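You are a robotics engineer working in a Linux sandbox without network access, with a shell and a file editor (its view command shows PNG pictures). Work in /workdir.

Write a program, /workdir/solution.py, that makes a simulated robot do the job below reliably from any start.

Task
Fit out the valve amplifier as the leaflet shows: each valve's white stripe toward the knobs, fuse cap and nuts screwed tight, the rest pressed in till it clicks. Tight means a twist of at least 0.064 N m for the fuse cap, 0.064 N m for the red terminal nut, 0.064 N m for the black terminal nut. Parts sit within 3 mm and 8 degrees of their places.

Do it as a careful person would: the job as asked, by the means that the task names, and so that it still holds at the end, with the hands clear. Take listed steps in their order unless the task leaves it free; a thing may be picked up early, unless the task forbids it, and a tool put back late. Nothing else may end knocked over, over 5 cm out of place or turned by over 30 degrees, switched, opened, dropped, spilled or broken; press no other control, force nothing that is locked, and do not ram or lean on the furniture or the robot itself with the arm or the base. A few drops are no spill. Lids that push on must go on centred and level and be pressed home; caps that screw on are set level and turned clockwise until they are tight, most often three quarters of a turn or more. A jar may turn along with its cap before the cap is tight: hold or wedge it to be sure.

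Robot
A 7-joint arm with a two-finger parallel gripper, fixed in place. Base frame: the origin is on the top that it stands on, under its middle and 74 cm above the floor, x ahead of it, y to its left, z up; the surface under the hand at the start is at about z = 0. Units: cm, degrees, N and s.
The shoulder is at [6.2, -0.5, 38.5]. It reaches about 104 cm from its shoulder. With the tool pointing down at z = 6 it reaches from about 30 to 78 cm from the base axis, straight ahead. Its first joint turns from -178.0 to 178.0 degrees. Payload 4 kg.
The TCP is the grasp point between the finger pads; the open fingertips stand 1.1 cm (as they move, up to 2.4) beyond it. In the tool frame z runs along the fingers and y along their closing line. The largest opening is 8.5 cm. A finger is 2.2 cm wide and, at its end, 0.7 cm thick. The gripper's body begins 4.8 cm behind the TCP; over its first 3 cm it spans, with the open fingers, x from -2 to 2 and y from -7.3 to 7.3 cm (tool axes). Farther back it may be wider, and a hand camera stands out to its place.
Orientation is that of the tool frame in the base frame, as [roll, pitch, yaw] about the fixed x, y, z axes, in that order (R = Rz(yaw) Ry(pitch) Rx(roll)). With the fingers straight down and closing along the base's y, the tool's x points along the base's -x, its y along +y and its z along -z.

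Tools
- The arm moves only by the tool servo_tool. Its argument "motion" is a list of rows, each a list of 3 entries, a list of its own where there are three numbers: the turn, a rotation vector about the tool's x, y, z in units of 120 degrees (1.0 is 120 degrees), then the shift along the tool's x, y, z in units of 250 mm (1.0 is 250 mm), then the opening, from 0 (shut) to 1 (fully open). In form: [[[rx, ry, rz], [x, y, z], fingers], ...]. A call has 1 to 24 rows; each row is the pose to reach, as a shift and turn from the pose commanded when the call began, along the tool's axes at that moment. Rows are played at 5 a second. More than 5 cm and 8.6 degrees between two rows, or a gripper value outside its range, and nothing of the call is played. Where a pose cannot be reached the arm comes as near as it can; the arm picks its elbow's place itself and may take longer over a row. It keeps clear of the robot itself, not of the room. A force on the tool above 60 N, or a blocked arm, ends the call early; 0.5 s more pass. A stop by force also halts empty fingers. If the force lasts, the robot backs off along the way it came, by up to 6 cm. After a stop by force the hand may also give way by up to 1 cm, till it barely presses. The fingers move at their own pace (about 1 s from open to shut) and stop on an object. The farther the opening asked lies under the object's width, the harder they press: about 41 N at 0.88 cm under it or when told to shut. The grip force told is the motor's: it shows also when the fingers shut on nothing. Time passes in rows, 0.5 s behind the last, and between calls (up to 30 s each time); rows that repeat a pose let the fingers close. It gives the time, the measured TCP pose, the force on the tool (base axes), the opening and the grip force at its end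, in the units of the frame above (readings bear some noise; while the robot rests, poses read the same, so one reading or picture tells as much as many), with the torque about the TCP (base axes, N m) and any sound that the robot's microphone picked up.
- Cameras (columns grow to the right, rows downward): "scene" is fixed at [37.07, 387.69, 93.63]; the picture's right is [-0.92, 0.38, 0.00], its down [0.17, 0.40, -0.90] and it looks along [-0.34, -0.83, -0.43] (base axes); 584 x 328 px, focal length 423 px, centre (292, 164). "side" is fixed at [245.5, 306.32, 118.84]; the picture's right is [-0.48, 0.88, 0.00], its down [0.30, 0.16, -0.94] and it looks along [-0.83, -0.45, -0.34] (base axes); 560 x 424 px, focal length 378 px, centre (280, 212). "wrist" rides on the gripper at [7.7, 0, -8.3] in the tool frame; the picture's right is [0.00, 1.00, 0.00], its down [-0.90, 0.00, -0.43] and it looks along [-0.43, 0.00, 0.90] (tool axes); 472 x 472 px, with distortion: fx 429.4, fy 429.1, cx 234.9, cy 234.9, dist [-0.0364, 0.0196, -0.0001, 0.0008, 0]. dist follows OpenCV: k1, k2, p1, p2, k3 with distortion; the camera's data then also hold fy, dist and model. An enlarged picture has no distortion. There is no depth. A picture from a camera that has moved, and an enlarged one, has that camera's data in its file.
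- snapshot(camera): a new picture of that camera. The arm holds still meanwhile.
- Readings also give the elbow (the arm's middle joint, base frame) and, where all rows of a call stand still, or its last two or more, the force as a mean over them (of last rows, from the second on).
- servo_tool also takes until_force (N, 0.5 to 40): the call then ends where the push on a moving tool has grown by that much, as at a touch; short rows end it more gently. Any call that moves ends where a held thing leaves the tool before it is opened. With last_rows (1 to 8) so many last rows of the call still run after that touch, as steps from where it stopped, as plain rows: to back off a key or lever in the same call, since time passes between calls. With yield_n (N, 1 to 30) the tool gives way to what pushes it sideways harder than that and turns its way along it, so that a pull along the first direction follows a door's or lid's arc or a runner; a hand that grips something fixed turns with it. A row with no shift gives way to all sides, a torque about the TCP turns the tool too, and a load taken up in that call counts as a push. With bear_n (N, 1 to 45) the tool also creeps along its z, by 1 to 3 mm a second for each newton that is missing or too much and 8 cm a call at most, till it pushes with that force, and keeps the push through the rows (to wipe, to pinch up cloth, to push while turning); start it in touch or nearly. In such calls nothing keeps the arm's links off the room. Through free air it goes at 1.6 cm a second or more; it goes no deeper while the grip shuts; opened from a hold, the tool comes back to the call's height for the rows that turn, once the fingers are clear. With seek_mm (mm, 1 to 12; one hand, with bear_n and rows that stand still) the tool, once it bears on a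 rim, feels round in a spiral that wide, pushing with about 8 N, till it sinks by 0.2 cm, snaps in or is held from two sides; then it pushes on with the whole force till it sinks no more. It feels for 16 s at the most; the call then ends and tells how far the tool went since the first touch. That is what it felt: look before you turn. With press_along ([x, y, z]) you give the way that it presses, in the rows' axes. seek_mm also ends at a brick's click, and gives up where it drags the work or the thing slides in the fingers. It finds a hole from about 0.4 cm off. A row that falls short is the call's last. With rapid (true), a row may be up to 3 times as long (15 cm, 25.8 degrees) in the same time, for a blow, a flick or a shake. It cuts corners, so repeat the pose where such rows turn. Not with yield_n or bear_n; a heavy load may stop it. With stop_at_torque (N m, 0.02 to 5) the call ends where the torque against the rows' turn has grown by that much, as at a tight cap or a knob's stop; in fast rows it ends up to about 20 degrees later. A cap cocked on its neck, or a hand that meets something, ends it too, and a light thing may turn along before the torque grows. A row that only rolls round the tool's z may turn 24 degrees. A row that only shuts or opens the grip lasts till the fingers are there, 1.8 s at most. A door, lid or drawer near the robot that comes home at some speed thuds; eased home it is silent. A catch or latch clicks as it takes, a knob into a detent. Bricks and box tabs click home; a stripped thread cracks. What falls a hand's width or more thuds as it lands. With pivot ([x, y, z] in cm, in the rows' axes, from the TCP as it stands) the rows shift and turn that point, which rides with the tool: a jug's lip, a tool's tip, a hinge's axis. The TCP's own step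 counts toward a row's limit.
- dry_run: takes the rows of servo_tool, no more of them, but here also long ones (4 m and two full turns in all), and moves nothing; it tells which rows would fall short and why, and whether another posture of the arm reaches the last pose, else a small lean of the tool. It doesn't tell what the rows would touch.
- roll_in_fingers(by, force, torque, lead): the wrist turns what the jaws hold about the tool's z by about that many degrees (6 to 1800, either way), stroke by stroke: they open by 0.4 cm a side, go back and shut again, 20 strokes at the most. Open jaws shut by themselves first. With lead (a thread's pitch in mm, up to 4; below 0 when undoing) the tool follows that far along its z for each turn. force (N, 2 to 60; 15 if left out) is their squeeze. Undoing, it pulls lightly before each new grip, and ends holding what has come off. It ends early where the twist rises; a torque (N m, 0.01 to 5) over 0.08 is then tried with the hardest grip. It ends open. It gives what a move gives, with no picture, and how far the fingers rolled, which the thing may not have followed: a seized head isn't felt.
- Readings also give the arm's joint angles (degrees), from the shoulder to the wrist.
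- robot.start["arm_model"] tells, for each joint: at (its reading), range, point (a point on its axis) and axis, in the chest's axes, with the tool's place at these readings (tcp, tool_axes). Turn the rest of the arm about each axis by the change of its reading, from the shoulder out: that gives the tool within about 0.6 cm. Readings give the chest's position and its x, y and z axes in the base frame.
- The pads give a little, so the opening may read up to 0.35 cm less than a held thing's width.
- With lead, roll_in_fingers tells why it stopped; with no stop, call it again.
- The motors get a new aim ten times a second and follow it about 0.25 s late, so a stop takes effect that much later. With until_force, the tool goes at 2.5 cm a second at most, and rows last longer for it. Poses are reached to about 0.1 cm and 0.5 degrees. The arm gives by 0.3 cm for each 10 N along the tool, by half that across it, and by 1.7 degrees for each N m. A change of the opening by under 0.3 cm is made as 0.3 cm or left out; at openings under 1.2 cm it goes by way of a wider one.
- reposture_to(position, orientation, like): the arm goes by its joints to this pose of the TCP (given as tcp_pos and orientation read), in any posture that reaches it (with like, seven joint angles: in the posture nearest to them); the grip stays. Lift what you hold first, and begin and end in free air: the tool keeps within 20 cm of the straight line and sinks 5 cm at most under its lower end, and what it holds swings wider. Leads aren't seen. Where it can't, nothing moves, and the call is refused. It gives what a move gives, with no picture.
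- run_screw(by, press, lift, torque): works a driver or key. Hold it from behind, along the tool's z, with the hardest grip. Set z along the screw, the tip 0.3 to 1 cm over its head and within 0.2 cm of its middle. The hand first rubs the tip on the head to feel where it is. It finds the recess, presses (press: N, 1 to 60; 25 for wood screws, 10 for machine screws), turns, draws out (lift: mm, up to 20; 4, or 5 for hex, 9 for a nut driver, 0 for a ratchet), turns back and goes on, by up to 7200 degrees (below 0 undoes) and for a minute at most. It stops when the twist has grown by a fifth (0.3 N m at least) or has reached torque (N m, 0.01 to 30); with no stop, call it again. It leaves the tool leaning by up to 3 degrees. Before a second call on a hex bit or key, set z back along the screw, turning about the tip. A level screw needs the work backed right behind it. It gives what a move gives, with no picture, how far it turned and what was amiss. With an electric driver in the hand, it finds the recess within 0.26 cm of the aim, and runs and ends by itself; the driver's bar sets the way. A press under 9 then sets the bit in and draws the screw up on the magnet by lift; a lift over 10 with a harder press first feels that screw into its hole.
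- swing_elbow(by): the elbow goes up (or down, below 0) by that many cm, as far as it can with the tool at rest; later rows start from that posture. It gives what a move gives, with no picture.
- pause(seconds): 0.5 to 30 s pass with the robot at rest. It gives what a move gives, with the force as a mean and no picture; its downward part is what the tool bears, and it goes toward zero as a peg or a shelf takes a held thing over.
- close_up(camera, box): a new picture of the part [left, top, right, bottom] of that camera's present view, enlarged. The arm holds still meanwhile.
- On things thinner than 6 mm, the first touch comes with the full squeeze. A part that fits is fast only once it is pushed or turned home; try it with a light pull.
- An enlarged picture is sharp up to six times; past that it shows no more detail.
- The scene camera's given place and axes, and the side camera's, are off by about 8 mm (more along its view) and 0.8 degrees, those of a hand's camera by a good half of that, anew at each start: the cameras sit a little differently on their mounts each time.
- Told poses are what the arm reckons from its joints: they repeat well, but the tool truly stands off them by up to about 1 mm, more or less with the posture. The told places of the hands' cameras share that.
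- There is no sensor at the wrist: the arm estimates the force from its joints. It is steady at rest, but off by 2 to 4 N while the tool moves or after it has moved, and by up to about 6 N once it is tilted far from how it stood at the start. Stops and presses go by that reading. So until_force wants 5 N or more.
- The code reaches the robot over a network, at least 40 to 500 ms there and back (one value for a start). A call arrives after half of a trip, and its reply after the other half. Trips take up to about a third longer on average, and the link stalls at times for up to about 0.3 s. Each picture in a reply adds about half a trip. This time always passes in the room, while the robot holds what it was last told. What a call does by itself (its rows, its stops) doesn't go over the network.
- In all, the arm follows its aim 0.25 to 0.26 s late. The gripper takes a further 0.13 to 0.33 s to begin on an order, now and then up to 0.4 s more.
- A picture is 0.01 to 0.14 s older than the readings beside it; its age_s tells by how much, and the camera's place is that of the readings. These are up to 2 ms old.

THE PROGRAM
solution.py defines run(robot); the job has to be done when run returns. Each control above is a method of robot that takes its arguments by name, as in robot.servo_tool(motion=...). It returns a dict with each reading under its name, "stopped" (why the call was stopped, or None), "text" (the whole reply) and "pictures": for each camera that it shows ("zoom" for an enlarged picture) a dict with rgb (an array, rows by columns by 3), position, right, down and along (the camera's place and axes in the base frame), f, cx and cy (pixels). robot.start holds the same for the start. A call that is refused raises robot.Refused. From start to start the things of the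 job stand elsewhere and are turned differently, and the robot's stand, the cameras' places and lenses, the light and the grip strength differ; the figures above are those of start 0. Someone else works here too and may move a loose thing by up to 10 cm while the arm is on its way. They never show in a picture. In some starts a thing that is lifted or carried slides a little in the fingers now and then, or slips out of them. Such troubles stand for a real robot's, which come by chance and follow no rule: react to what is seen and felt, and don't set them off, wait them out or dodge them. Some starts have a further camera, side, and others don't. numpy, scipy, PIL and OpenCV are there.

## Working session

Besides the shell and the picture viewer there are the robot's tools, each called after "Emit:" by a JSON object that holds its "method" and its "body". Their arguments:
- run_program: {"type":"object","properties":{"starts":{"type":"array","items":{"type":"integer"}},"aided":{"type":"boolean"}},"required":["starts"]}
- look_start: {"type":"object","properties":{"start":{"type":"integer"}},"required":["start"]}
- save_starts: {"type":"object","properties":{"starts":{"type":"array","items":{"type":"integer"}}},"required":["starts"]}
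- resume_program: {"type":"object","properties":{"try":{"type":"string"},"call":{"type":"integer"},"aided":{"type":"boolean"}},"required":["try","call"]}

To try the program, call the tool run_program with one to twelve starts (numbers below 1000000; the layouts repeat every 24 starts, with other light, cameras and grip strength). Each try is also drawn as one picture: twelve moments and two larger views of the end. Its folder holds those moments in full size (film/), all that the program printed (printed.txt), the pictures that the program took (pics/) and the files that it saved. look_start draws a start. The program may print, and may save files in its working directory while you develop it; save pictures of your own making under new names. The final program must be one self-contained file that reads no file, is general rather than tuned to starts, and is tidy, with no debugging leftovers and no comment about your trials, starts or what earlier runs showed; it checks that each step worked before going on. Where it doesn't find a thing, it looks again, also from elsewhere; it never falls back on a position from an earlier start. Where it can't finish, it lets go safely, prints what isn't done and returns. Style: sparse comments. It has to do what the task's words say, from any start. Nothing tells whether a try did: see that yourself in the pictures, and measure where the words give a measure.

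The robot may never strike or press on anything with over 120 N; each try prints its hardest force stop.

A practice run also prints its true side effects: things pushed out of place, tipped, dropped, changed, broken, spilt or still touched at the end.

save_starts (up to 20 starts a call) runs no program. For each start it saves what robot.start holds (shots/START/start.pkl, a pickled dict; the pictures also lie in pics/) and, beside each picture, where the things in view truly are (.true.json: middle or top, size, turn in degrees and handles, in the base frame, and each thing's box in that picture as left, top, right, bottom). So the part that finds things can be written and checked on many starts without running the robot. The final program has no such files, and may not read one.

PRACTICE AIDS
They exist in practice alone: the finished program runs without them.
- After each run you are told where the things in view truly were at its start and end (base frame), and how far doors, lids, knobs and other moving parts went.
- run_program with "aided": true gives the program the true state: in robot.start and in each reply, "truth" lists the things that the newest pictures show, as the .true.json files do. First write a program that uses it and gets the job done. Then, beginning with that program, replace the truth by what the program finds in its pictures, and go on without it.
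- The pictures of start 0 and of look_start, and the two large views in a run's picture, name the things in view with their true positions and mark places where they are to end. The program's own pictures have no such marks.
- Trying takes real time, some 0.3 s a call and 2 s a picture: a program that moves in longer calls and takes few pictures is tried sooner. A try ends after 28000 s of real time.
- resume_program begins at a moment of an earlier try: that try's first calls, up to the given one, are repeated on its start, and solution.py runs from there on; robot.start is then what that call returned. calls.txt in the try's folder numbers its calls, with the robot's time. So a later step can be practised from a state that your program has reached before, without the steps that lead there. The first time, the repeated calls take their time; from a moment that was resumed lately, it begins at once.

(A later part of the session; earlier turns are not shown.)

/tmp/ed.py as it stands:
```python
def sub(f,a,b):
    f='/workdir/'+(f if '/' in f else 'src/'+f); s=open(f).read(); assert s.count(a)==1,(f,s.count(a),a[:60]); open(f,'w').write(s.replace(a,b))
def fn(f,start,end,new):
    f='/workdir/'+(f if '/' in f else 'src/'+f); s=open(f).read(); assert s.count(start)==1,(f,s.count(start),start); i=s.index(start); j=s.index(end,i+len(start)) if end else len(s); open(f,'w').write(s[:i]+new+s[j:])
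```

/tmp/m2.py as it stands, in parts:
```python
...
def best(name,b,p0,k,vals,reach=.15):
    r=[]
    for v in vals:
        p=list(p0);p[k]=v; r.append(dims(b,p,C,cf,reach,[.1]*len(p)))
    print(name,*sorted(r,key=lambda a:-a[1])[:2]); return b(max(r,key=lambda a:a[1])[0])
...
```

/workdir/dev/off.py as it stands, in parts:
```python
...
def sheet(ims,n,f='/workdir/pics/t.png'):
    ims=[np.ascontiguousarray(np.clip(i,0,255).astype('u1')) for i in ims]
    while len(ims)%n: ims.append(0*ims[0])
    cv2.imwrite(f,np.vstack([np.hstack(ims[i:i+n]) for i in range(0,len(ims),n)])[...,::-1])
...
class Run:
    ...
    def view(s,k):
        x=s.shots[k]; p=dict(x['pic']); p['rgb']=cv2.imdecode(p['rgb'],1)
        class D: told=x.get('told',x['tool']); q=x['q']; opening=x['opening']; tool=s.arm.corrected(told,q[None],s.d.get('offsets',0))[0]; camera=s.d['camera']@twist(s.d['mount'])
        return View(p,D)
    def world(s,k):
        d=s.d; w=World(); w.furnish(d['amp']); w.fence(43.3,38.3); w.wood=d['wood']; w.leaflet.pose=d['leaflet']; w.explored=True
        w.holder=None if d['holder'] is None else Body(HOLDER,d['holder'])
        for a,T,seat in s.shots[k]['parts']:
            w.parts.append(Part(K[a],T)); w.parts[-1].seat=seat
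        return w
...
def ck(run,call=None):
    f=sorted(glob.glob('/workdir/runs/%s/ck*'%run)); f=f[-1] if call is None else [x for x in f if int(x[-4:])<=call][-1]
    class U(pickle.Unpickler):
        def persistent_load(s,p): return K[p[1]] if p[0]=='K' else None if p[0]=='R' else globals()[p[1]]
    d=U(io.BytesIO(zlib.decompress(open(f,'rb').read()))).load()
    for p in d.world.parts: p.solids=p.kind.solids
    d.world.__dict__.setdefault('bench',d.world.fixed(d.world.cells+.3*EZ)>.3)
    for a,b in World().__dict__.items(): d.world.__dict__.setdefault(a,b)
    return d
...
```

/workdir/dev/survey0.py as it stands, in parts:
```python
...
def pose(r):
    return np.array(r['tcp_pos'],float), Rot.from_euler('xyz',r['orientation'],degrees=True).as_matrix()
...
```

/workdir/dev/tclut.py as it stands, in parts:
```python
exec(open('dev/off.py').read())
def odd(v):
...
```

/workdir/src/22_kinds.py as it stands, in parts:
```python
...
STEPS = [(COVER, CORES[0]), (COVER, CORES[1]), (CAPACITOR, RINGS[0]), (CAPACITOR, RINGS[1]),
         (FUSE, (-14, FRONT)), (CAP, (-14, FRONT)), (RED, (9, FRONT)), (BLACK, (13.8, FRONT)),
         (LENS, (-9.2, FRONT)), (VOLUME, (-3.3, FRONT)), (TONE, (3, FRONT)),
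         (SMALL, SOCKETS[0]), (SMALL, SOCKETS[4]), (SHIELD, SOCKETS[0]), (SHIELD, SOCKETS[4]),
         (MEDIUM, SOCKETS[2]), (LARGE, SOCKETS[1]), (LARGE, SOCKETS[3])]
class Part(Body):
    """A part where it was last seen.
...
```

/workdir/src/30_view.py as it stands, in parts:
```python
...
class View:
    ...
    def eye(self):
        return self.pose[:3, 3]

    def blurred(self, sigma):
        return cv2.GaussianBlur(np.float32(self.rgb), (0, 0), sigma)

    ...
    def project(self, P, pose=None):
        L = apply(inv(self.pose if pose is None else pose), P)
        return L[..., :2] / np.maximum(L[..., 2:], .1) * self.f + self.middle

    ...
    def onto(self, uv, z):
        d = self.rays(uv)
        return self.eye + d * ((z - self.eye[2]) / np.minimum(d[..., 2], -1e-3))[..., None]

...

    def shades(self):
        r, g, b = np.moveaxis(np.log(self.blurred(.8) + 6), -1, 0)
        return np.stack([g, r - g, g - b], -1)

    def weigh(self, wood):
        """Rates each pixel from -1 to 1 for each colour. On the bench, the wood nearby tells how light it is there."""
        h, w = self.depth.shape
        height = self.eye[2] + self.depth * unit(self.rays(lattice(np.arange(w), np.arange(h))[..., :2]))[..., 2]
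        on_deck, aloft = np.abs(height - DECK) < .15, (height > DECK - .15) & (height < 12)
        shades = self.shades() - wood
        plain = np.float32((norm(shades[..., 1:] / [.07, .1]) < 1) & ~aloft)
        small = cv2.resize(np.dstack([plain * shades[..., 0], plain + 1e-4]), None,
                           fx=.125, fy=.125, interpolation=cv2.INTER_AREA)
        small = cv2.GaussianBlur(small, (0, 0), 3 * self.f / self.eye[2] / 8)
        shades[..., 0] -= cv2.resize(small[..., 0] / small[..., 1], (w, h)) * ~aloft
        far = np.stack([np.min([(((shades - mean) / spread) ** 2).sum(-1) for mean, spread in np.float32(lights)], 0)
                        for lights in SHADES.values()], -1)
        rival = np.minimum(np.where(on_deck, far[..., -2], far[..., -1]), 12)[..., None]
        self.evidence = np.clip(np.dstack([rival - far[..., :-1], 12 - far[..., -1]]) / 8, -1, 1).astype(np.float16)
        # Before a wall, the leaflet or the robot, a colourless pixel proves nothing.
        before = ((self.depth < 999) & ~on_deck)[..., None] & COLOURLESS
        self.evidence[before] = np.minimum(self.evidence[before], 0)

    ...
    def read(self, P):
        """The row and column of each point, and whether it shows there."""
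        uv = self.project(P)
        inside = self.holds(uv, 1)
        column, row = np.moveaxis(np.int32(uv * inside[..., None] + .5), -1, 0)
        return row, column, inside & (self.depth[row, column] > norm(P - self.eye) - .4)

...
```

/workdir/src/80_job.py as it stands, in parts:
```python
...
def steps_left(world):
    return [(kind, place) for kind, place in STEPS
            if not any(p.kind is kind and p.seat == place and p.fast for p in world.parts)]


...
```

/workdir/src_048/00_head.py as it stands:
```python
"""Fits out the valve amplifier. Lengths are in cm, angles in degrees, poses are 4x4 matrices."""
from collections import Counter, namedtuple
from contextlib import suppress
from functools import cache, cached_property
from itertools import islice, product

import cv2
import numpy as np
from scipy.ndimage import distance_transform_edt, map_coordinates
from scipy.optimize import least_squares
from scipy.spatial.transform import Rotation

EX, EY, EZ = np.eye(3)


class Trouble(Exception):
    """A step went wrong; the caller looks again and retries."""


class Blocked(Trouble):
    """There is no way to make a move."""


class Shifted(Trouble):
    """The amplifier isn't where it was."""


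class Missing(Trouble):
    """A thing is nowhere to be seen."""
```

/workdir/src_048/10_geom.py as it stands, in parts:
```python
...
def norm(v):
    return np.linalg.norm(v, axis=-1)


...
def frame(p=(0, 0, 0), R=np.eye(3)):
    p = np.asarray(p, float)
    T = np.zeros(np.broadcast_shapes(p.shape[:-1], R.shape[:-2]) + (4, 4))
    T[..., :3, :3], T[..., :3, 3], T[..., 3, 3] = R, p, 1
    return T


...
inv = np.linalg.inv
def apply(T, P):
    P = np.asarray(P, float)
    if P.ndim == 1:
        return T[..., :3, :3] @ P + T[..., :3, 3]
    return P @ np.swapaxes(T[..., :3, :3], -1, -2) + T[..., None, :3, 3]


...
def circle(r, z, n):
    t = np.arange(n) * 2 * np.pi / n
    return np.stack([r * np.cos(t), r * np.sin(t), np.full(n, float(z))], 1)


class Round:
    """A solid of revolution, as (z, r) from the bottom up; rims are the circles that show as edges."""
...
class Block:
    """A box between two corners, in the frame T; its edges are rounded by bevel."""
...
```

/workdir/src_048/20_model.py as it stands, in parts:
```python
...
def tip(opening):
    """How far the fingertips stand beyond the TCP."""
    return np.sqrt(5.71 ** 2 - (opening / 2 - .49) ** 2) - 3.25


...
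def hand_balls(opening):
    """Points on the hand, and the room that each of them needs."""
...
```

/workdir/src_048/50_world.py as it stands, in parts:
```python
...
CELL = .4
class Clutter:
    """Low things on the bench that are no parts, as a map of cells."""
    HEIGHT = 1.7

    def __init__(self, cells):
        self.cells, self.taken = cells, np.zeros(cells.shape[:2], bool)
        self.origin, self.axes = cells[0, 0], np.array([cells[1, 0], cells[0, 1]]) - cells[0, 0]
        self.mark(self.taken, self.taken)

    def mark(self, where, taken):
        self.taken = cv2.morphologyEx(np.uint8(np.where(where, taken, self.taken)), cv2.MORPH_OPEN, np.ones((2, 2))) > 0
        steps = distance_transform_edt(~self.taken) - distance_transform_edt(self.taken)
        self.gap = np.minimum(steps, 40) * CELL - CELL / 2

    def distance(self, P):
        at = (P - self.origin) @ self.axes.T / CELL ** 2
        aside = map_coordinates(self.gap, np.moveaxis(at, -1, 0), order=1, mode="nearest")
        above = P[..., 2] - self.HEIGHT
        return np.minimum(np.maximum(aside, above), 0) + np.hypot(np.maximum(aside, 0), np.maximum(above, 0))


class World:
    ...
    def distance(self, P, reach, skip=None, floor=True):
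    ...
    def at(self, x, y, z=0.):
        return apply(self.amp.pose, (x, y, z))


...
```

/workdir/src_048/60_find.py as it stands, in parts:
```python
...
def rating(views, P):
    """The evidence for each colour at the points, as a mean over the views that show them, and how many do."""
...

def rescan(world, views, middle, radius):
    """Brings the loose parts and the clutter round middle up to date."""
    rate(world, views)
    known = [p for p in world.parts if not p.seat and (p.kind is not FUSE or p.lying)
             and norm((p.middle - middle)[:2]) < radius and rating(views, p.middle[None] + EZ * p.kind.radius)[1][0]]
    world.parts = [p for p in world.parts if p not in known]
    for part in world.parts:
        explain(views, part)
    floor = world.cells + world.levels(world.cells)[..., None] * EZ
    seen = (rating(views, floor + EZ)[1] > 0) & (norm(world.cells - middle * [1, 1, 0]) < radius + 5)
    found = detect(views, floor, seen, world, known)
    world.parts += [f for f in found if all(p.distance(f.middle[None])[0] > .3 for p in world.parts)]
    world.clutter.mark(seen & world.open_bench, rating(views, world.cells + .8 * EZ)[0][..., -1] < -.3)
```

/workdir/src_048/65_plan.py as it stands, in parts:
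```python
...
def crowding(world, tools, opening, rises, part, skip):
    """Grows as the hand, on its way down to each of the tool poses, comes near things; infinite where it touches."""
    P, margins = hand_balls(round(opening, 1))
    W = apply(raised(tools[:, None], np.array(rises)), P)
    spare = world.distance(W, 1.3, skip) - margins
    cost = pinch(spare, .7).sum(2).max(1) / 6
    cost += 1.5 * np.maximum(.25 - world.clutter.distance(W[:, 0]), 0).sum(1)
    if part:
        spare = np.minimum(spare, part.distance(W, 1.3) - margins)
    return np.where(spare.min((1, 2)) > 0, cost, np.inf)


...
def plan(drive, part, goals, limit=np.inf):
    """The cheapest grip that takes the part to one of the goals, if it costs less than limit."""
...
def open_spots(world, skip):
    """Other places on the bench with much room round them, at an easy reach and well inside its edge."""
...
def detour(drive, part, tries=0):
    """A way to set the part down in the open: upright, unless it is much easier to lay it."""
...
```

```bash
cd /workdir; export OMP_NUM_THREADS=1 OPENBLAS_NUM_THREADS=1; python3 - <<'P'
exec(open('dev/ed.py').read())
sub('00_head.py','import distance_transform_edt, map','import binary_opening, distance_transform_edt, map')
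fn('50_world.py','    HEIGHT = 1.7','    def distance(self, P):\n        at','''    HEIGHT = 2

    def __init__(self, cells):
        self.taken = np.zeros(cells.shape[:2], bool)
        self.origin, self.axes = cells[0, 0], np.array([cells[1, 0], cells[0, 1]]) - cells[0, 0]
        self.mark(self.taken, self.taken)

    def mark(self, taken, free):
        self.taken = binary_opening(self.taken & ~free | taken, np.ones((2, 2)))
        steps = distance_transform_edt(~self.taken) - distance_transform_edt(self.taken)
        self.gap = np.minimum(steps, 40) * CELL - CELL / 2

''')
sub('60_find.py','''    world.clutter.mark(seen & world.open_bench, rating(views, world.cells + .8 * EZ)[0][..., -1] < -.3)''','''    wooden = np.where(seen & world.open_bench, rating(views, world.cells + .8 * EZ)[0][..., -1], 0)
    world.clutter.mark(wooden < -.1, wooden > .7)''')
sub('65_plan.py','cost += 1.5 * np.maximum(.25 - world.clutter','cost += 1.5 * np.maximum(.45 - world.clutter')
P
cat > dev/tclut2.py <<'P'
exec(open('dev/off.py').read())
TRUE={'tip':Round([(0,.6),(1.8,.6)],at=(-44.4,0)),'or':Round([(0,1.25),(1.6,1.25)],at=(-44.4,-6)),'bk':Round([(0,1.25),(1.6,1.25)],at=(-50.2,-6)),
 'w1':Round([(0,1.1),(.8,1.1)],at=(-44.5,7)),'w2':Round([(0,1.1),(.8,1.1)],at=(-44.5,13)),'nut':Round([(0,1.1),(1.6,1.1)],at=(-50.2,0)),'tail':Block((-51.1,4.8,0),(-49.3,15.2,1.2))}
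ims=[]
for run in sys.argv[2:]:
    r=Run(run); d=ck(run,100); w=d.world; call=int(sorted(glob.glob('runs/%s/ck*'%run))[0][-4:]); d=ck(run,call); w=d.world
    views=[r.view(k) for k,s in enumerate(r.shots) if s['call']<=call][-18:]
    w.clutter=Clutter(w.cells); rescan(w,views,np.zeros(3),200)
    im=np.dstack([w.clutter.taken*255]*3).astype('u1'); print(run,int(run.split('start')[1])%24,'tip gap',round(float(w.clutter.distance(w.at(-44.4,0,0)[None])[0]),1),end=' | ')
    for p in list(w.parts):
        hull=apply(inv(w.amp.pose),apply(p.pose,p.kind.hull))
        for x,y,_ in hull: 
            if 0<=(y+40)/CELL<im.shape[0] and 0<=(x+58)/CELL<im.shape[1]: im[int((y+40)/CELL),int((x+58)/CELL),0]=160
        if min(s.distance(hull).min() for s in TRUE.values())<3.5:
            place=[b for a,b in STEPS if a is p.kind][0]; seat=Part(p.kind,w.amp.pose@frame((*place,p.kind.home))); seat.seat=place
            w0=w.parts; w.parts=[q for q in w0 if q is p or [a for a,_ in STEPS].index(q.kind)>=[a for a,_ in STEPS].index(p.kind)]
            way=(not p.kind.keyed and plan(d,p,[seat],20 if p.tilt<10 else 7)) or detour(d,p); w.parts=w0
            if not way: print(p.kind.name,'NONE',end='; '); continue
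            P=np.vstack([apply(inv(w.amp.pose)@way.taking.tool,hand_balls(round(o,1))[0]) for o in (way.taking.opening,way.hold.width)])
            g={k:s.distance(P).min() for k,s in TRUE.items()}; k=min(g,key=g.get)
            print(p.kind.name[:12],'%.1f'%way.cost,k,'%.2f'%g[k],end='; ')
    print(flush=True); ims.append(im[::-1])
sheet(ims,4,sys.argv[1])
P
(python3 dev/tclut2.py pics/t.png 040_start120 044_start169 047_start267362 044_start171 044_start172 047_start863789 044_start174 044_start175 040_start128 047_start124065 040_start131 040_start132 > /tmp/a.txt 2>&1 &
python3 dev/tclut2.py pics/t2.png 043_start157 047_start40982 043_start159 047_start962992 043_start161 045_start77202 040_start139 047_start372884 047_start870525 047_start9910 045_start23 > /tmp/b.txt 2>&1; wait); cat /tmp/a.txt /tmp/b.txt | cut -c1-200
```

```text
040_start120 0 tip gap -0.6 | large valve 1.0 w1 5.38; small valve 4.4 w1 0.30; large valve 2.8 or 4.29; 
044_start169 1 tip gap -0.6 | medium valve 3.1 or 1.47; small valve 17.7 w1 1.75; 
047_start267362 2 tip gap -0.8 | large valve 4.4 w2 3.73; 
044_start171 3 tip gap -0.6 | medium valve 3.9 or 4.47; 
044_start172 4 tip gap -0.6 | large valve 5.6 or 2.99; large valve 4.8 w2 2.31; 
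047_start863789 5 tip gap -0.6 | small valve 4.8 w2 -0.24; 
044_start174 6 tip gap -0.6 | medium valve 6.5 w2 0.52; large valve 6.5 w1 1.13; 
044_start175 7 tip gap -0.6 | medium valve 8.9 w1 1.01; 
040_start128 8 tip gap -0.8 | large valve 11.9 w2 0.11; 
047_start124065 9 tip gap -0.6 | medium valve 4.7 w2 0.09; small valve 5.1 tip 0.44; 
040_start131 11 tip gap -0.6 | large valve 4.6 w2 2.20; 
040_start132 12 tip gap -0.8 | large valve 7.4 tip 0.44; 
043_start157 13 tip gap -0.6 | small valve 19.6 w2 0.71; 
047_start40982 14 tip gap -0.6 | 
043_start159 15 tip gap -0.6 | medium valve 3.7 w2 -0.26; 
047_start962992 16 tip gap -0.8 | valve shield 6.3 tip 1.07; 
043_start161 17 tip gap -0.8 | 
045_start77202 18 tip gap -0.6 | large valve 4.7 w2 0.74; lamp lens 4.0 bk 2.19; 
040_start139 19 tip gap -0.6 | small valve 6.1 w1 0.67; 
047_start372884 20 tip gap -0.6 | small valve 6.0 bk 3.00; 
047_start870525 21 tip gap -0.6 | large valve 4.4 w2 1.66; 
047_start9910 22 tip gap -0.6 | valve shield 3.7 or 3.72; 
045_start23 23 tip gap -0.8 | medium valve 17.5 w1 0.23; large valve 5.7 tail 1.64; 
```

View /workdir/pics/t.png

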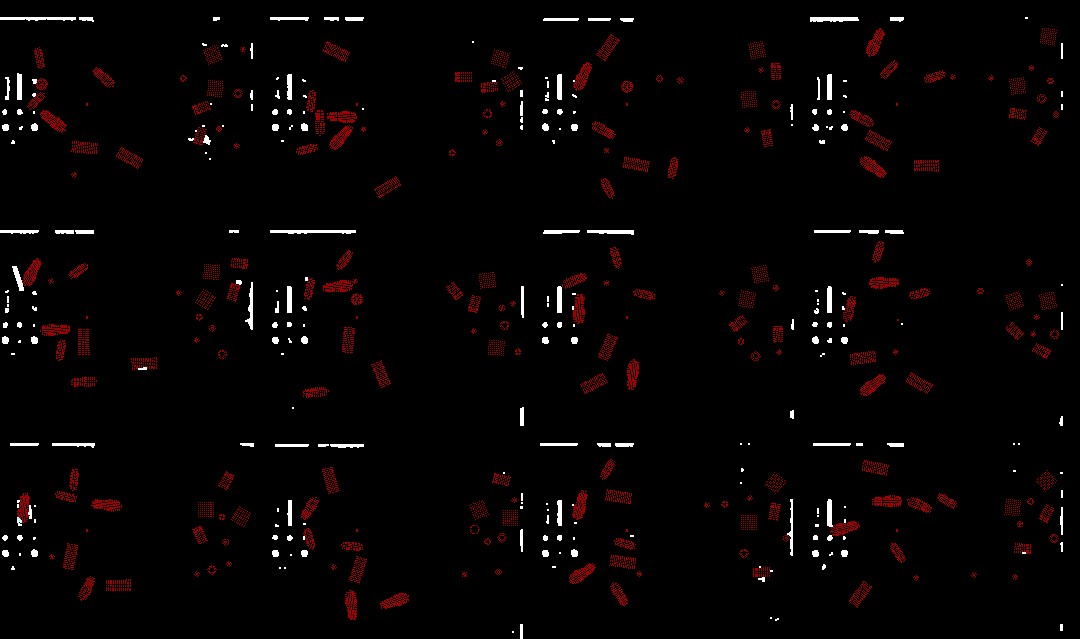

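```bash
cd /workdir; export OMP_NUM_THREADS=1 OPENBLAS_NUM_THREADS=1; python3 - <<'P'
exec(open('dev/ed.py').read())
fn('60_find.py','    wooden = np.where(seen & world.open_bench',None,'''    low = world.cells + .8 * EZ
    wooden = np.where(seen & world.open_bench, rating(views, low)[0][..., -1], 0)
    wooden[world.distance(low, 1, floor=False) < .4] = 1
    world.clutter.mark(taken=wooden < -.1, free=wooden > .4)
''')
P
cat > dev/tclut3.py <<'P'
exec(open('dev/off.py').read())
import re
ims=[]
for run in sys.argv[2:]:
    r=Run(run); call=int(sorted(glob.glob('runs/%s/ck*'%run))[0][-4:]); d=ck(run,call); w=d.world
    views=[r.view(k) for k,s in enumerate(r.shots) if s['call']<=call][-18:]
    w.clutter=Clutter(w.cells); rescan(w,views,np.zeros(3),200); gaps=[]; tip=w.at(-44.4,0,0)
    steps=[(int(m[1]),int(m[2])) for m in re.finditer(r'c(\d+) p(\d+)\] STEP',open(r.dir+'/log.txt').read())]
    for c,p in steps:
        if p+1>=len(r.shots) or r.shots[p]['held'] or r.shots[p+1]['held']: continue
        v=[r.view(p),r.view(p+1)]; pt=v[0].onto(np.array(v[0].rgb.shape[:2])/2,2)
        if norm(pt-tip)>14: continue
        cl=w.clutter; w=ck(run,c).world; w.clutter=cl; rescan(w,v,pt,5); gaps.append(round(float(cl.distance(tip[None])[0]),1))
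    print(run,gaps,flush=True); ims.append(cv2.resize(np.dstack([w.clutter.taken*255]*3).astype('u1')[40:190,:80],None,fx=2,fy=2,interpolation=0)[::-1])
sheet(ims,6,sys.argv[1])
P
(python3 dev/tclut3.py pics/t.png 040_start132 047_start124065 047_start962992 040_start120 045_start23 044_start175 > /tmp/a.txt 2>&1 &
python3 dev/tclut3.py pics/t2.png 044_start169 047_start863789 043_start159 040_start139 045_start77202 044_start174 > /tmp/b.txt 2>&1; wait); cat /tmp/a.txt /tmp/b.txt | cut -c1-200; python3 -c "
import cv2,numpy as np; cv2.imwrite('pics/t.png',np.vstack([cv2.imread('pics/t.png'),cv2.imread('pics/t2.png')]))"
```

```text
040_start132 [-0.8]
047_start124065 [-0.6, -0.6]
047_start962992 [-0.8, -0.8, -0.8]
Traceback (most recent call last):
  File "/workdir/dev/tclut3.py", line 7, in <module>
    w.clutter=Clutter(w.cells); rescan(w,views,np.zeros(3),200); gaps=[]; tip=w.at(-44.4,0,0)
                                ~~~~~~^^^^^^^^^^^^^^^^^^^^^^^^^
  File "/workdir/src/60_find.py", line 182, in rescan
    rate(world, views)
    ~~~~^^^^^^^^^^^^^^
  File "/workdir/src/60_find.py", line 172, in rate
    view.shut_out([body for body in world.bodies(loose=False) if body is not world.holder])
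    ~~~~~~~~~~~~~^^^^^^^^^^^^^^^^^^^^^^^^^^^^^^^^^^^^^^^^^^^^^^^^^^^^^^^^^^^^^^^^^^^^^^^^^^
  File "/workdir/src/30_view.py", line 98, in shut_out
    for s in finger_solids(self.opening) + WRIST[:1]:
             ~~~~~~~~~~~~~^^^^^^^^^^^^^^
  File "/workdir/src/20_model.py", line 21, in finger_solids
    y, z = opening / 2, tip(opening)
                        ~~~^^^^^^^^^
TypeError: 'numpy.ndarray' object is not callable
044_start169 [-0.6, -0.6]
Traceback (most recent call last):
  File "/workdir/dev/tclut3.py", line 7, in <module>
    w.clutter=Clutter(w.cells); rescan(w,views,np.zeros(3),200); gaps=[]; tip=w.at(-44.4,0,0)
                                ~~~~~~^^^^^^^^^^^^^^^^^^^^^^^^^
  File "/workdir/src/60_find.py", line 182, in rescan
    rate(world, views)
    ~~~~^^^^^^^^^^^^^^
  File "/workdir/src/60_find.py", line 172, in rate
    view.shut_out([body for body in world.bodies(loose=False) if body is not world.holder])
    ~~~~~~~~~~~~~^^^^^^^^^^^^^^^^^^^^^^^^^^^^^^^^^^^^^^^^^^^^^^^^^^^^^^^^^^^^^^^^^^^^^^^^^^
  File "/workdir/src/30_view.py", line 98, in shut_out
    for s in finger_solids(self.opening) + WRIST[:1]:
             ~~~~~~~~~~~~~^^^^^^^^^^^^^^
  File "/workdir/src/20_model.py", line 21, in finger_solids
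    y, z = opening / 2, tip(opening)
                        ~~~^^^^^^^^^
TypeError: 'numpy.ndarray' object is not callable
```

View /workdir/pics/t.png

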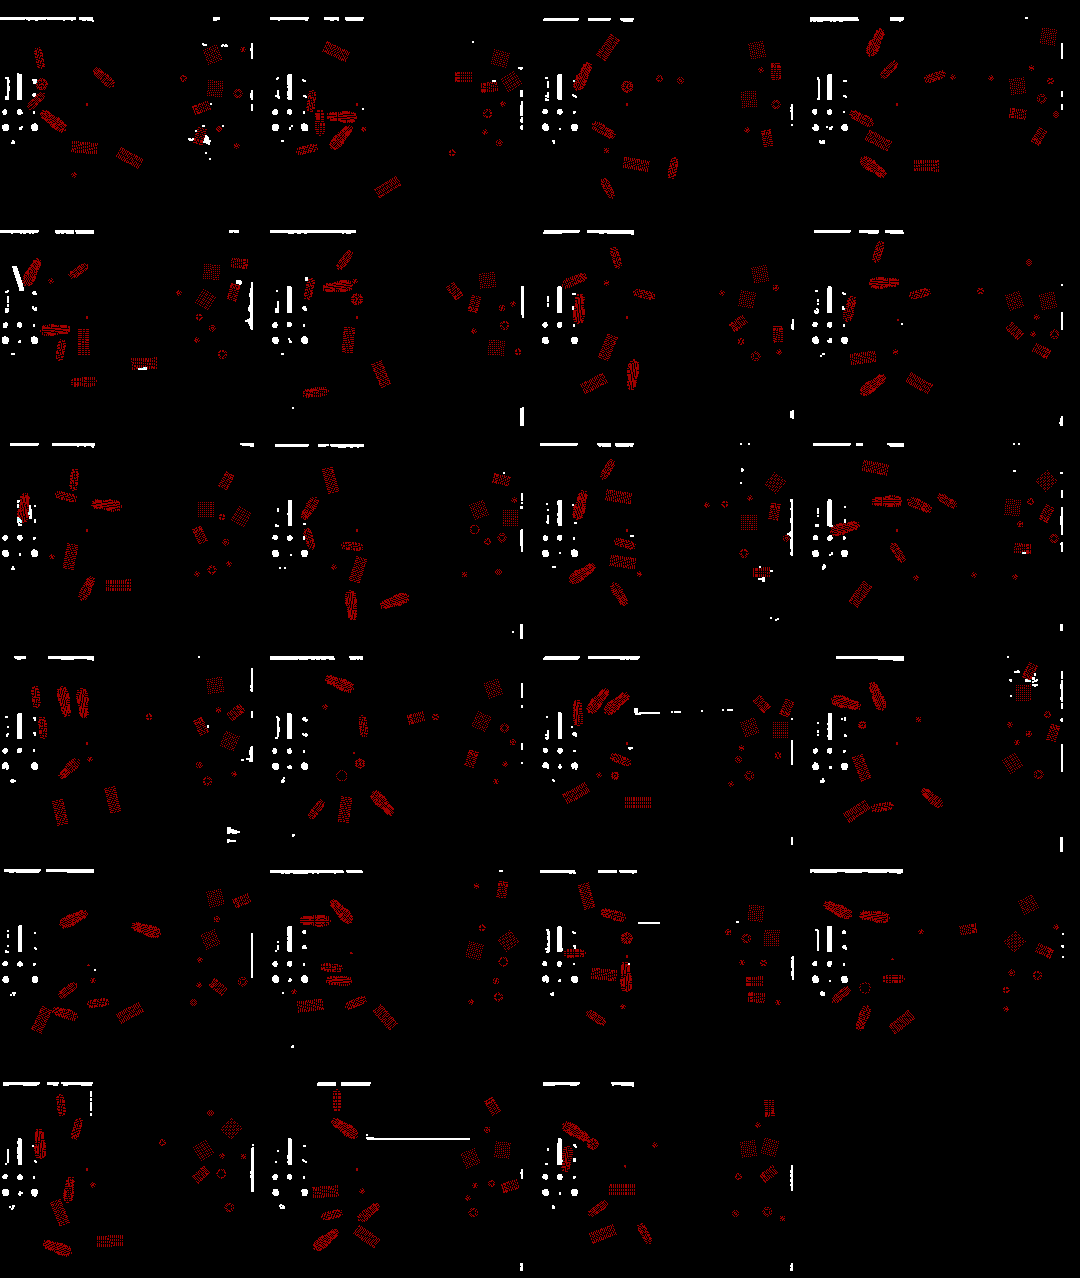

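```bash
cd /workdir; export OMP_NUM_THREADS=1 OPENBLAS_NUM_THREADS=1; cat > dev/tclut3.py <<'P'
exec(open('dev/off.py').read())
import re
for run in sys.argv[1:]:
    r=Run(run); call=int(sorted(glob.glob('runs/%s/ck*'%run))[0][-4:]); d=ck(run,call); w=d.world
    views=[r.view(k) for k,s in enumerate(r.shots) if s['call']<=call][-18:]
    w.clutter=Clutter(w.cells); rescan(w,views,np.zeros(3),200); gaps=[]; spot=w.at(-44.4,0,0); out=[]
    steps=[(int(m[1]),int(m[2])) for m in re.finditer(r'c(\d+) p(\d+)\] STEP',open(r.dir+'/log.txt').read())]
    for c,p in steps:
        if p+1>=len(r.shots) or r.shots[p]['held'] or r.shots[p+1]['held']: continue
        v=[r.view(p),r.view(p+1)]; pt=v[0].onto(np.array(v[0].rgb.shape[:2])/2,2)
        cl=w.clutter; d=ck(run,c); w=d.world; w.clutter=cl; rescan(w,v,pt,5); gaps.append(round(float(cl.distance(spot[None])[0]),1))
        kind,place=steps_left(w)[0]; part=min((q for q in w.parts if q.kind is kind and not q.seat),key=lambda q:norm(q.middle-pt),default=None)
        if part and cl.distance(apply(part.pose,kind.hull)*[1,1,0]).min()<2 and apply(inv(w.amp.pose),part.middle)[0]>-35:
            seat=Part(kind,w.amp.pose@frame((*place,kind.home))); seat.seat=place; cs=[]
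            for x in (cl,Clutter(w.cells)):
                w.clutter=x; way=(not kind.keyed and plan(d,part,[seat],20 if part.tilt<10 else 7)) or detour(d,part); cs.append(way and round(float(way.cost),1))
            w.clutter=cl; out.append((kind.name[:9],*cs))
    print(run,'worst tip gap',max(gaps),'cells',w.clutter.taken.sum(),'spots',len(open_spots(w,None)),out,flush=True)
P
(python3 dev/tclut3.py 040_start132 040_start120 045_start23 044_start172 047_start962992 > /tmp/a.txt 2>&1 &
python3 dev/tclut3.py 047_start863789 043_start159 040_start131 043_start157 047_start372884 > /tmp/b.txt 2>&1; wait); cat /tmp/a.txt /tmp/b.txt | cut -c1-260
```

```text
040_start132 worst tip gap -0.8 cells 728 spots 4 [('transform', 4.7, 4.7), ('transform', 6.0, 6.0)]
040_start120 worst tip gap -0.6 cells 952 spots 4 [('transform', 5.5, 5.5), ('capacitor', 34.4, 5.3), ('capacitor', 6.9, 1.9)]
045_start23 worst tip gap -0.6 cells 580 spots 4 []
044_start172 worst tip gap -0.6 cells 922 spots 4 [('transform', 4.9, 4.9), ('capacitor', 6.3, 6.4), ('capacitor', 1.0, 1.0), ('capacitor', 13.9, 2.3), ('capacitor', 8.2, 4.4)]
047_start962992 worst tip gap -0.8 cells 788 spots 4 [('transform', 5.5, 5.5), ('capacitor', 7.1, 7.0), ('capacitor', 25.6, 6.2), ('medium va', 0.9, 0.8), ('large val', 1.2, 1.0), ('large val', 0.8, 0.7)]
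047_start863789 worst tip gap -0.6 cells 721 spots 4 []
043_start159 worst tip gap -0.6 cells 710 spots 4 [('transform', 9.0, 9.0)]
040_start131 worst tip gap -0.6 cells 895 spots 4 [('transform', 6.1, 6.1), ('capacitor', 8.9, 6.6), ('capacitor', 12.6, 12.8), ('capacitor', 45.1, 17.9), ('capacitor', 19.6, 19.0), ('capacitor', 18.8, 17.8), ('capacitor', 22.1, 18.9), ('capacitor', 18.9, 20.5
043_start157 worst tip gap -0.6 cells 693 spots 4 []
047_start372884 worst tip gap -0.6 cells 704 spots 4 []
```

```bash
cd /workdir; export OMP_NUM_THREADS=1 OPENBLAS_NUM_THREADS=1; cat > /tmp/c3.py <<'P'
exec(open('dev/off.py').read())
import re
ims=[]
for run in sys.argv[1:]:
    r=Run(run); call=int(sorted(glob.glob('runs/%s/ck*'%run))[0][-4:]); d=ck(run,call); w=d.world
    views=[r.view(k) for k,s in enumerate(r.shots) if s['call']<=call][-18:]
    w.clutter=Clutter(w.cells); rescan(w,views,np.zeros(3),200); first=w.clutter.taken.copy(); best=None
    for m in re.finditer(r'c(\d+) p(\d+)\] STEP (transf|capac)',open(r.dir+'/log.txt').read()):
        c,p=int(m[1]),int(m[2])
        v=[r.view(p),r.view(p+1)]; pt=v[0].onto(np.array(v[0].rgb.shape[:2])/2,2)
        cl=w.clutter; w=ck(run,c).world; w.clutter=cl; rescan(w,v,pt,5)
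        n=(cl.taken&(norm(w.cells-pt)<6)).sum()
        if m[3]=='capac' and (not best or n>best[0]): best=n,v,cl.taken.copy()
    for x in best[1]:
        im=np.ascontiguousarray(cv2.resize(x.rgb*1.3,(300,300))); 
        for u,f in zip(x.project(w.cells[best[2]]+.8*EZ),first[best[2]]): cv2.circle(im,tuple(np.int32(u*300/x.rgb.shape[0])),1,(255,0,0) if f else (255,255,0),-1)
        ims+=[im]
sheet(ims,4)
P
python3 /tmp/c3.py 040_start120 047_start962992 044_start172 040_start131
```

```text
(no output)
```

View /workdir/pics/t.png

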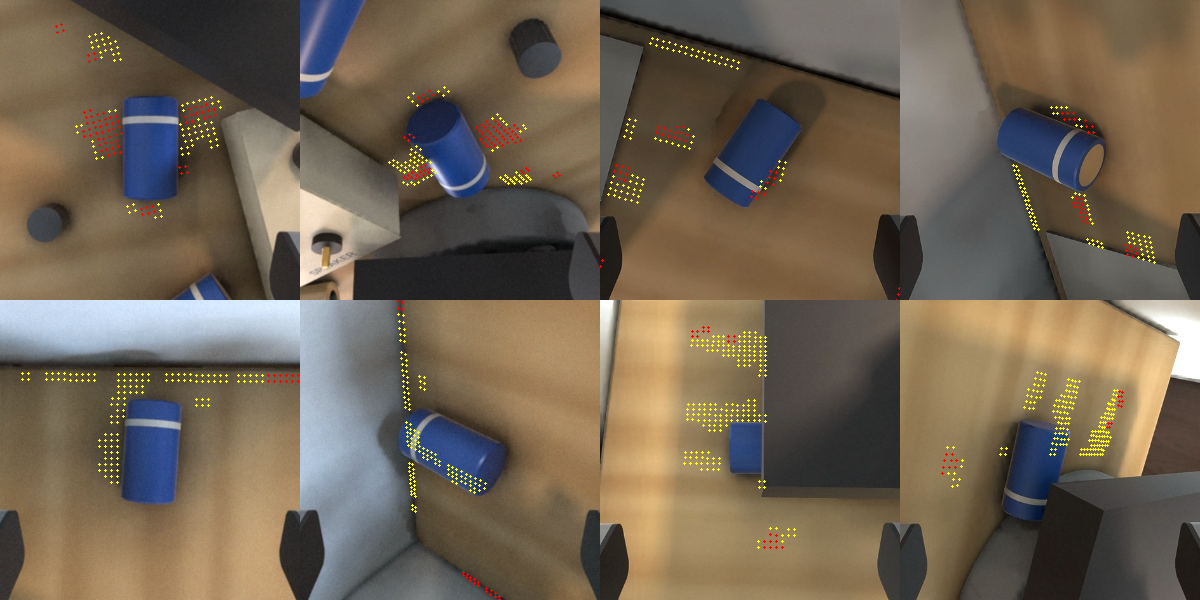

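```bash
cd /workdir; export OMP_NUM_THREADS=1 OPENBLAS_NUM_THREADS=1; python3 - <<'P'
exec(open('dev/ed.py').read())
fn('30_view.py','    def shades(self):','    def weigh(','''    def shades(self, rgb=None):
        r, g, b = np.moveaxis(np.log((self.blurred(.8) if rgb is None else np.float32(rgb)) + 6), -1, 0)
        return np.stack([g, r - g, g - b], -1)

    def contrast(self):
        """Over 1 where a pixel stands out from the few cm round it, as a thing does and a soft shadow doesn't."""
        scale = min(1, 3 * self.eye[2] / self.f)
        usual = cv2.medianBlur(cv2.resize(self.rgb, None, fx=scale, fy=scale, interpolation=cv2.INTER_AREA), 15)
        return norm((self.shades() - self.shades(cv2.resize(usual, self.rgb.shape[1::-1]))) / [.6, .075, .09])

''')
fn('60_find.py','    low = world.cells + .8 * EZ',None,'''    find_clutter(world, views, seen & world.open_bench)
''')
sub('60_find.py','def rescan(','''def find_clutter(world, views, seen):
    """Marks the cells that show neither wood nor a part. Those in doubt stay as they were."""
    low = world.cells + .8 * EZ
    total, count = np.zeros((2, *seen.shape))
    for view in views:
        row, column, shows = view.read(low)
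        total += shows * np.minimum(-view.evidence[..., -1], 2 * view.contrast() - 2).clip(-1)[row, column]
        count += shows
    odd = np.where(world.distance(low, 1, floor=False) < .4, -1, seen * total / np.maximum(count, 1))
    world.clutter.mark(taken=odd > .1, free=odd < -.4)


def rescan(''')
P
(python3 dev/tclut3.py 040_start132 040_start120 045_start23 044_start172 047_start962992 > /tmp/a.txt 2>&1 &
python3 dev/tclut3.py 047_start863789 043_start159 040_start131 043_start157 047_start372884 > /tmp/b.txt 2>&1; wait); cat /tmp/a.txt /tmp/b.txt | cut -c1-260
```

```text
040_start132 worst tip gap -0.8 cells 506 spots 4 []
040_start120 worst tip gap -0.6 cells 570 spots 4 [('capacitor', 27.4, 5.3), ('capacitor', 6.9, 1.9)]
045_start23 worst tip gap -0.6 cells 507 spots 4 []
044_start172 worst tip gap -0.6 cells 588 spots 4 [('capacitor', 5.8, 2.3), ('capacitor', 8.2, 4.4)]
047_start962992 worst tip gap -0.8 cells 404 spots 4 [('transform', 5.5, 5.5), ('capacitor', 20.4, 6.2)]
047_start863789 worst tip gap -0.6 cells 508 spots 4 []
043_start159 worst tip gap -0.6 cells 573 spots 4 [('transform', 9.0, 9.0)]
040_start131 worst tip gap -0.6 cells 452 spots 4 [('capacitor', 7.4, 6.6), ('capacitor', 12.8, 12.8), ('capacitor', 18.8, 17.8), ('capacitor', 22.1, 18.9), ('capacitor', 18.9, 20.5), ('capacitor', None, None), ('capacitor', None, None), ('capacitor', None, No
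043_start157 worst tip gap -0.6 cells 432 spots 4 []
047_start372884 worst tip gap -0.6 cells 542 spots 4 []
```

```bash
cd /workdir; export OMP_NUM_THREADS=1 OPENBLAS_NUM_THREADS=1; (python3 dev/tclut2.py pics/t.png 040_start120 044_start169 047_start267362 044_start171 044_start172 047_start863789 044_start174 044_start175 040_start128 047_start124065 040_start131 040_start132 > /tmp/a.txt 2>&1 &
python3 dev/tclut2.py pics/t2.png 043_start157 047_start40982 043_start159 047_start962992 043_start161 045_start77202 040_start139 047_start372884 047_start870525 047_start9910 045_start23 > /tmp/b.txt 2>&1; wait); cat /tmp/a.txt /tmp/b.txt | cut -d' ' -f2- | cut -c1-200
```

```text
0 tip gap -0.6 | large valve 1.0 w1 5.38; small valve 4.4 w1 0.30; large valve 2.8 or 4.29; 
1 tip gap -0.6 | medium valve 3.1 or 1.47; small valve 17.7 w1 1.75; 
2 tip gap -0.8 | large valve 4.4 w2 3.73; 
3 tip gap -0.6 | medium valve 3.9 or 4.47; 
4 tip gap -0.6 | large valve 5.5 or 2.99; large valve 4.7 w2 2.31; 
5 tip gap -0.6 | small valve 4.8 w2 -0.24; 
6 tip gap -0.6 | medium valve 6.5 w2 0.52; large valve 5.0 w1 -0.04; 
7 tip gap -0.6 | medium valve 8.9 w1 1.01; 
8 tip gap -0.8 | large valve 11.9 w2 0.11; 
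9 tip gap -0.6 | medium valve 4.7 w2 0.09; small valve 5.1 tip 0.44; 
11 tip gap -0.6 | large valve 5.2 w2 0.64; 
12 tip gap -0.8 | large valve 7.4 tip 0.44; 
13 tip gap -0.6 | small valve 19.6 w2 0.71; 
14 tip gap -0.6 | 
15 tip gap -0.6 | medium valve 3.7 w2 -0.26; 
16 tip gap -0.8 | valve shield 6.3 tip 1.07; 
17 tip gap -0.8 | 
18 tip gap -0.6 | large valve 4.7 w2 0.74; lamp lens 4.0 bk 2.19; 
19 tip gap -0.6 | small valve 6.1 w1 0.67; 
20 tip gap -0.6 | small valve 6.0 bk 3.00; 
21 tip gap -0.6 | large valve 4.4 w2 1.66; 
22 tip gap -0.6 | valve shield 3.7 or 3.72; 
23 tip gap -0.8 | medium valve 17.5 w1 0.23; large valve 5.7 tail 1.64; 
```

View /workdir/pics/t.png

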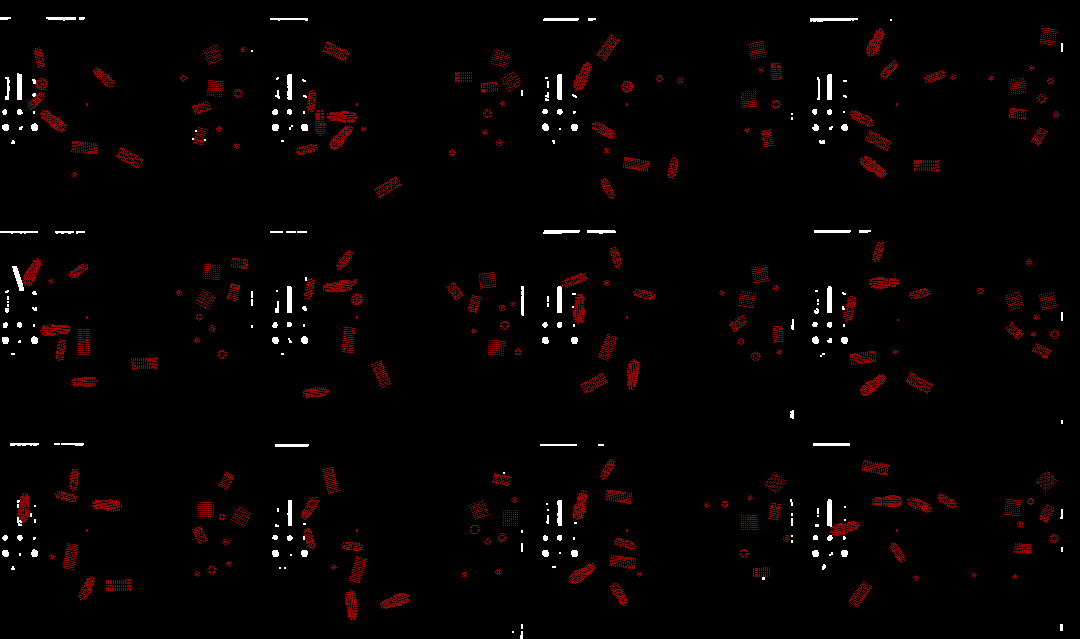

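```bash
cd /workdir; export OMP_NUM_THREADS=1 OPENBLAS_NUM_THREADS=1; python3 - <<'P'
exec(open('dev/ed.py').read())
fn('30_view.py','    def shades(self, rgb=None):','    def weigh(','''    def shades(self):
        r, g, b = np.moveaxis(np.log(self.blurred(.8) + 6), -1, 0)
        return np.stack([g, r - g, g - b], -1)

    def around(self, shades, mask, reach):
        """The mean shades of the masked pixels within about reach cm of each pixel."""
        layers = np.dstack([shades * mask[..., None], np.float32(mask) + 1e-4])
        small = cv2.resize(layers, None, fx=.125, fy=.125, interpolation=cv2.INTER_AREA)
        small = cv2.GaussianBlur(small, (0, 0), reach * self.f / self.eye[2] / 8)
        return cv2.resize(small[..., :-1] / small[..., -1:], mask.shape[::-1])

    def contrast(self):
        """Over 1 where a pixel stands out from the bench round it, as a thing does and a soft shadow doesn't."""
        shades, unexplained = self.shades(), (self.depth >= 999) & (np.abs(self.evidence[..., -1]) > .02)
        return norm((shades - self.around(shades, unexplained, 1.2)) / [.6, .07, .08])

''')
fn('30_view.py','        plain = np.float32(','        far = np.stack','''        plain = (norm(shades[..., 1:] / [.07, .1]) < 1) & ~aloft
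        shades[..., 0] -= self.around(shades, plain, 3)[..., 0] * ~aloft
''')
P
(python3 dev/tclut3.py 040_start132 040_start120 045_start23 044_start172 047_start962992 > /tmp/a.txt 2>&1 &
python3 dev/tclut3.py 047_start863789 043_start159 040_start131 043_start157 047_start372884 > /tmp/b.txt 2>&1; wait); cat /tmp/a.txt /tmp/b.txt | cut -c1-200
```

```text
040_start132 worst tip gap -0.8 cells 621 spots 4 []
040_start120 worst tip gap -0.6 cells 734 spots 4 [('capacitor', 1.9, 1.9)]
045_start23 worst tip gap -0.6 cells 560 spots 4 []
044_start172 worst tip gap -0.6 cells 611 spots 4 [('capacitor', 2.3, 2.3), ('capacitor', 8.2, 4.4)]
047_start962992 worst tip gap -0.8 cells 552 spots 4 [('capacitor', 10.9, 6.2), ('medium va', 0.9, 0.8), ('large val', 1.2, 1.0), ('large val', 0.8, 0.7)]
047_start863789 worst tip gap -0.6 cells 695 spots 4 []
043_start159 worst tip gap -0.6 cells 694 spots 4 []
040_start131 worst tip gap -0.6 cells 501 spots 4 [('capacitor', 7.4, 6.6)]
043_start157 worst tip gap -0.6 cells 511 spots 4 []
047_start372884 worst tip gap -0.6 cells 643 spots 4 []
```

```bash
cd /workdir; export OMP_NUM_THREADS=1 OPENBLAS_NUM_THREADS=1; (python3 dev/tclut2.py pics/t.png 040_start120 044_start169 047_start267362 044_start171 044_start172 047_start863789 044_start174 044_start175 040_start128 047_start124065 040_start131 040_start132 > /tmp/a.txt 2>&1 &
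python3 dev/tclut2.py pics/t2.png 043_start157 047_start40982 043_start159 047_start962992 043_start161 045_start77202 040_start139 047_start372884 047_start870525 047_start9910 045_start23 > /tmp/b.txt 2>&1; wait); cat /tmp/a.txt /tmp/b.txt | cut -d' ' -f2- | cut -c1-200
```

```text
0 tip gap -0.6 | large valve 1.0 w1 5.38; small valve 4.4 w1 0.30; large valve 2.8 or 4.29; 
1 tip gap -0.6 | medium valve 3.1 or 1.47; small valve 17.7 w1 1.75; 
2 tip gap -0.8 | large valve 4.4 w2 3.73; 
3 tip gap -0.6 | medium valve 3.9 or 4.47; 
4 tip gap -0.6 | large valve 5.5 or 2.99; large valve 4.7 w2 2.31; 
5 tip gap -0.6 | small valve 4.8 w2 -0.24; 
6 tip gap -0.6 | medium valve 6.5 w2 0.52; large valve 6.5 w1 1.13; 
7 tip gap -0.6 | medium valve 8.9 w1 1.01; 
8 tip gap -0.8 | large valve 11.9 w2 0.11; 
9 tip gap -0.6 | medium valve 4.7 w2 0.09; small valve 5.1 tip 0.44; 
11 tip gap -0.6 | large valve 4.6 w2 2.20; 
12 tip gap -0.8 | large valve 7.4 tip 0.44; 
13 tip gap -0.6 | small valve 19.8 w2 0.71; 
14 tip gap -0.6 | 
15 tip gap -0.6 | medium valve 3.7 w2 -0.26; 
16 tip gap -0.8 | valve shield 6.3 tip 1.07; 
17 tip gap -0.8 | 
18 tip gap -0.6 | large valve 4.7 w2 0.74; lamp lens 4.0 bk 2.19; 
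19 tip gap -0.6 | small valve 5.5 w1 0.53; 
20 tip gap -0.6 | small valve 6.0 bk 3.00; 
21 tip gap -0.6 | large valve 4.4 w2 1.66; 
22 tip gap -0.6 | valve shield 3.7 or 3.72; 
23 tip gap -0.8 | medium valve 8.5 w1 -0.03; large valve 5.7 tail 1.64; 
```

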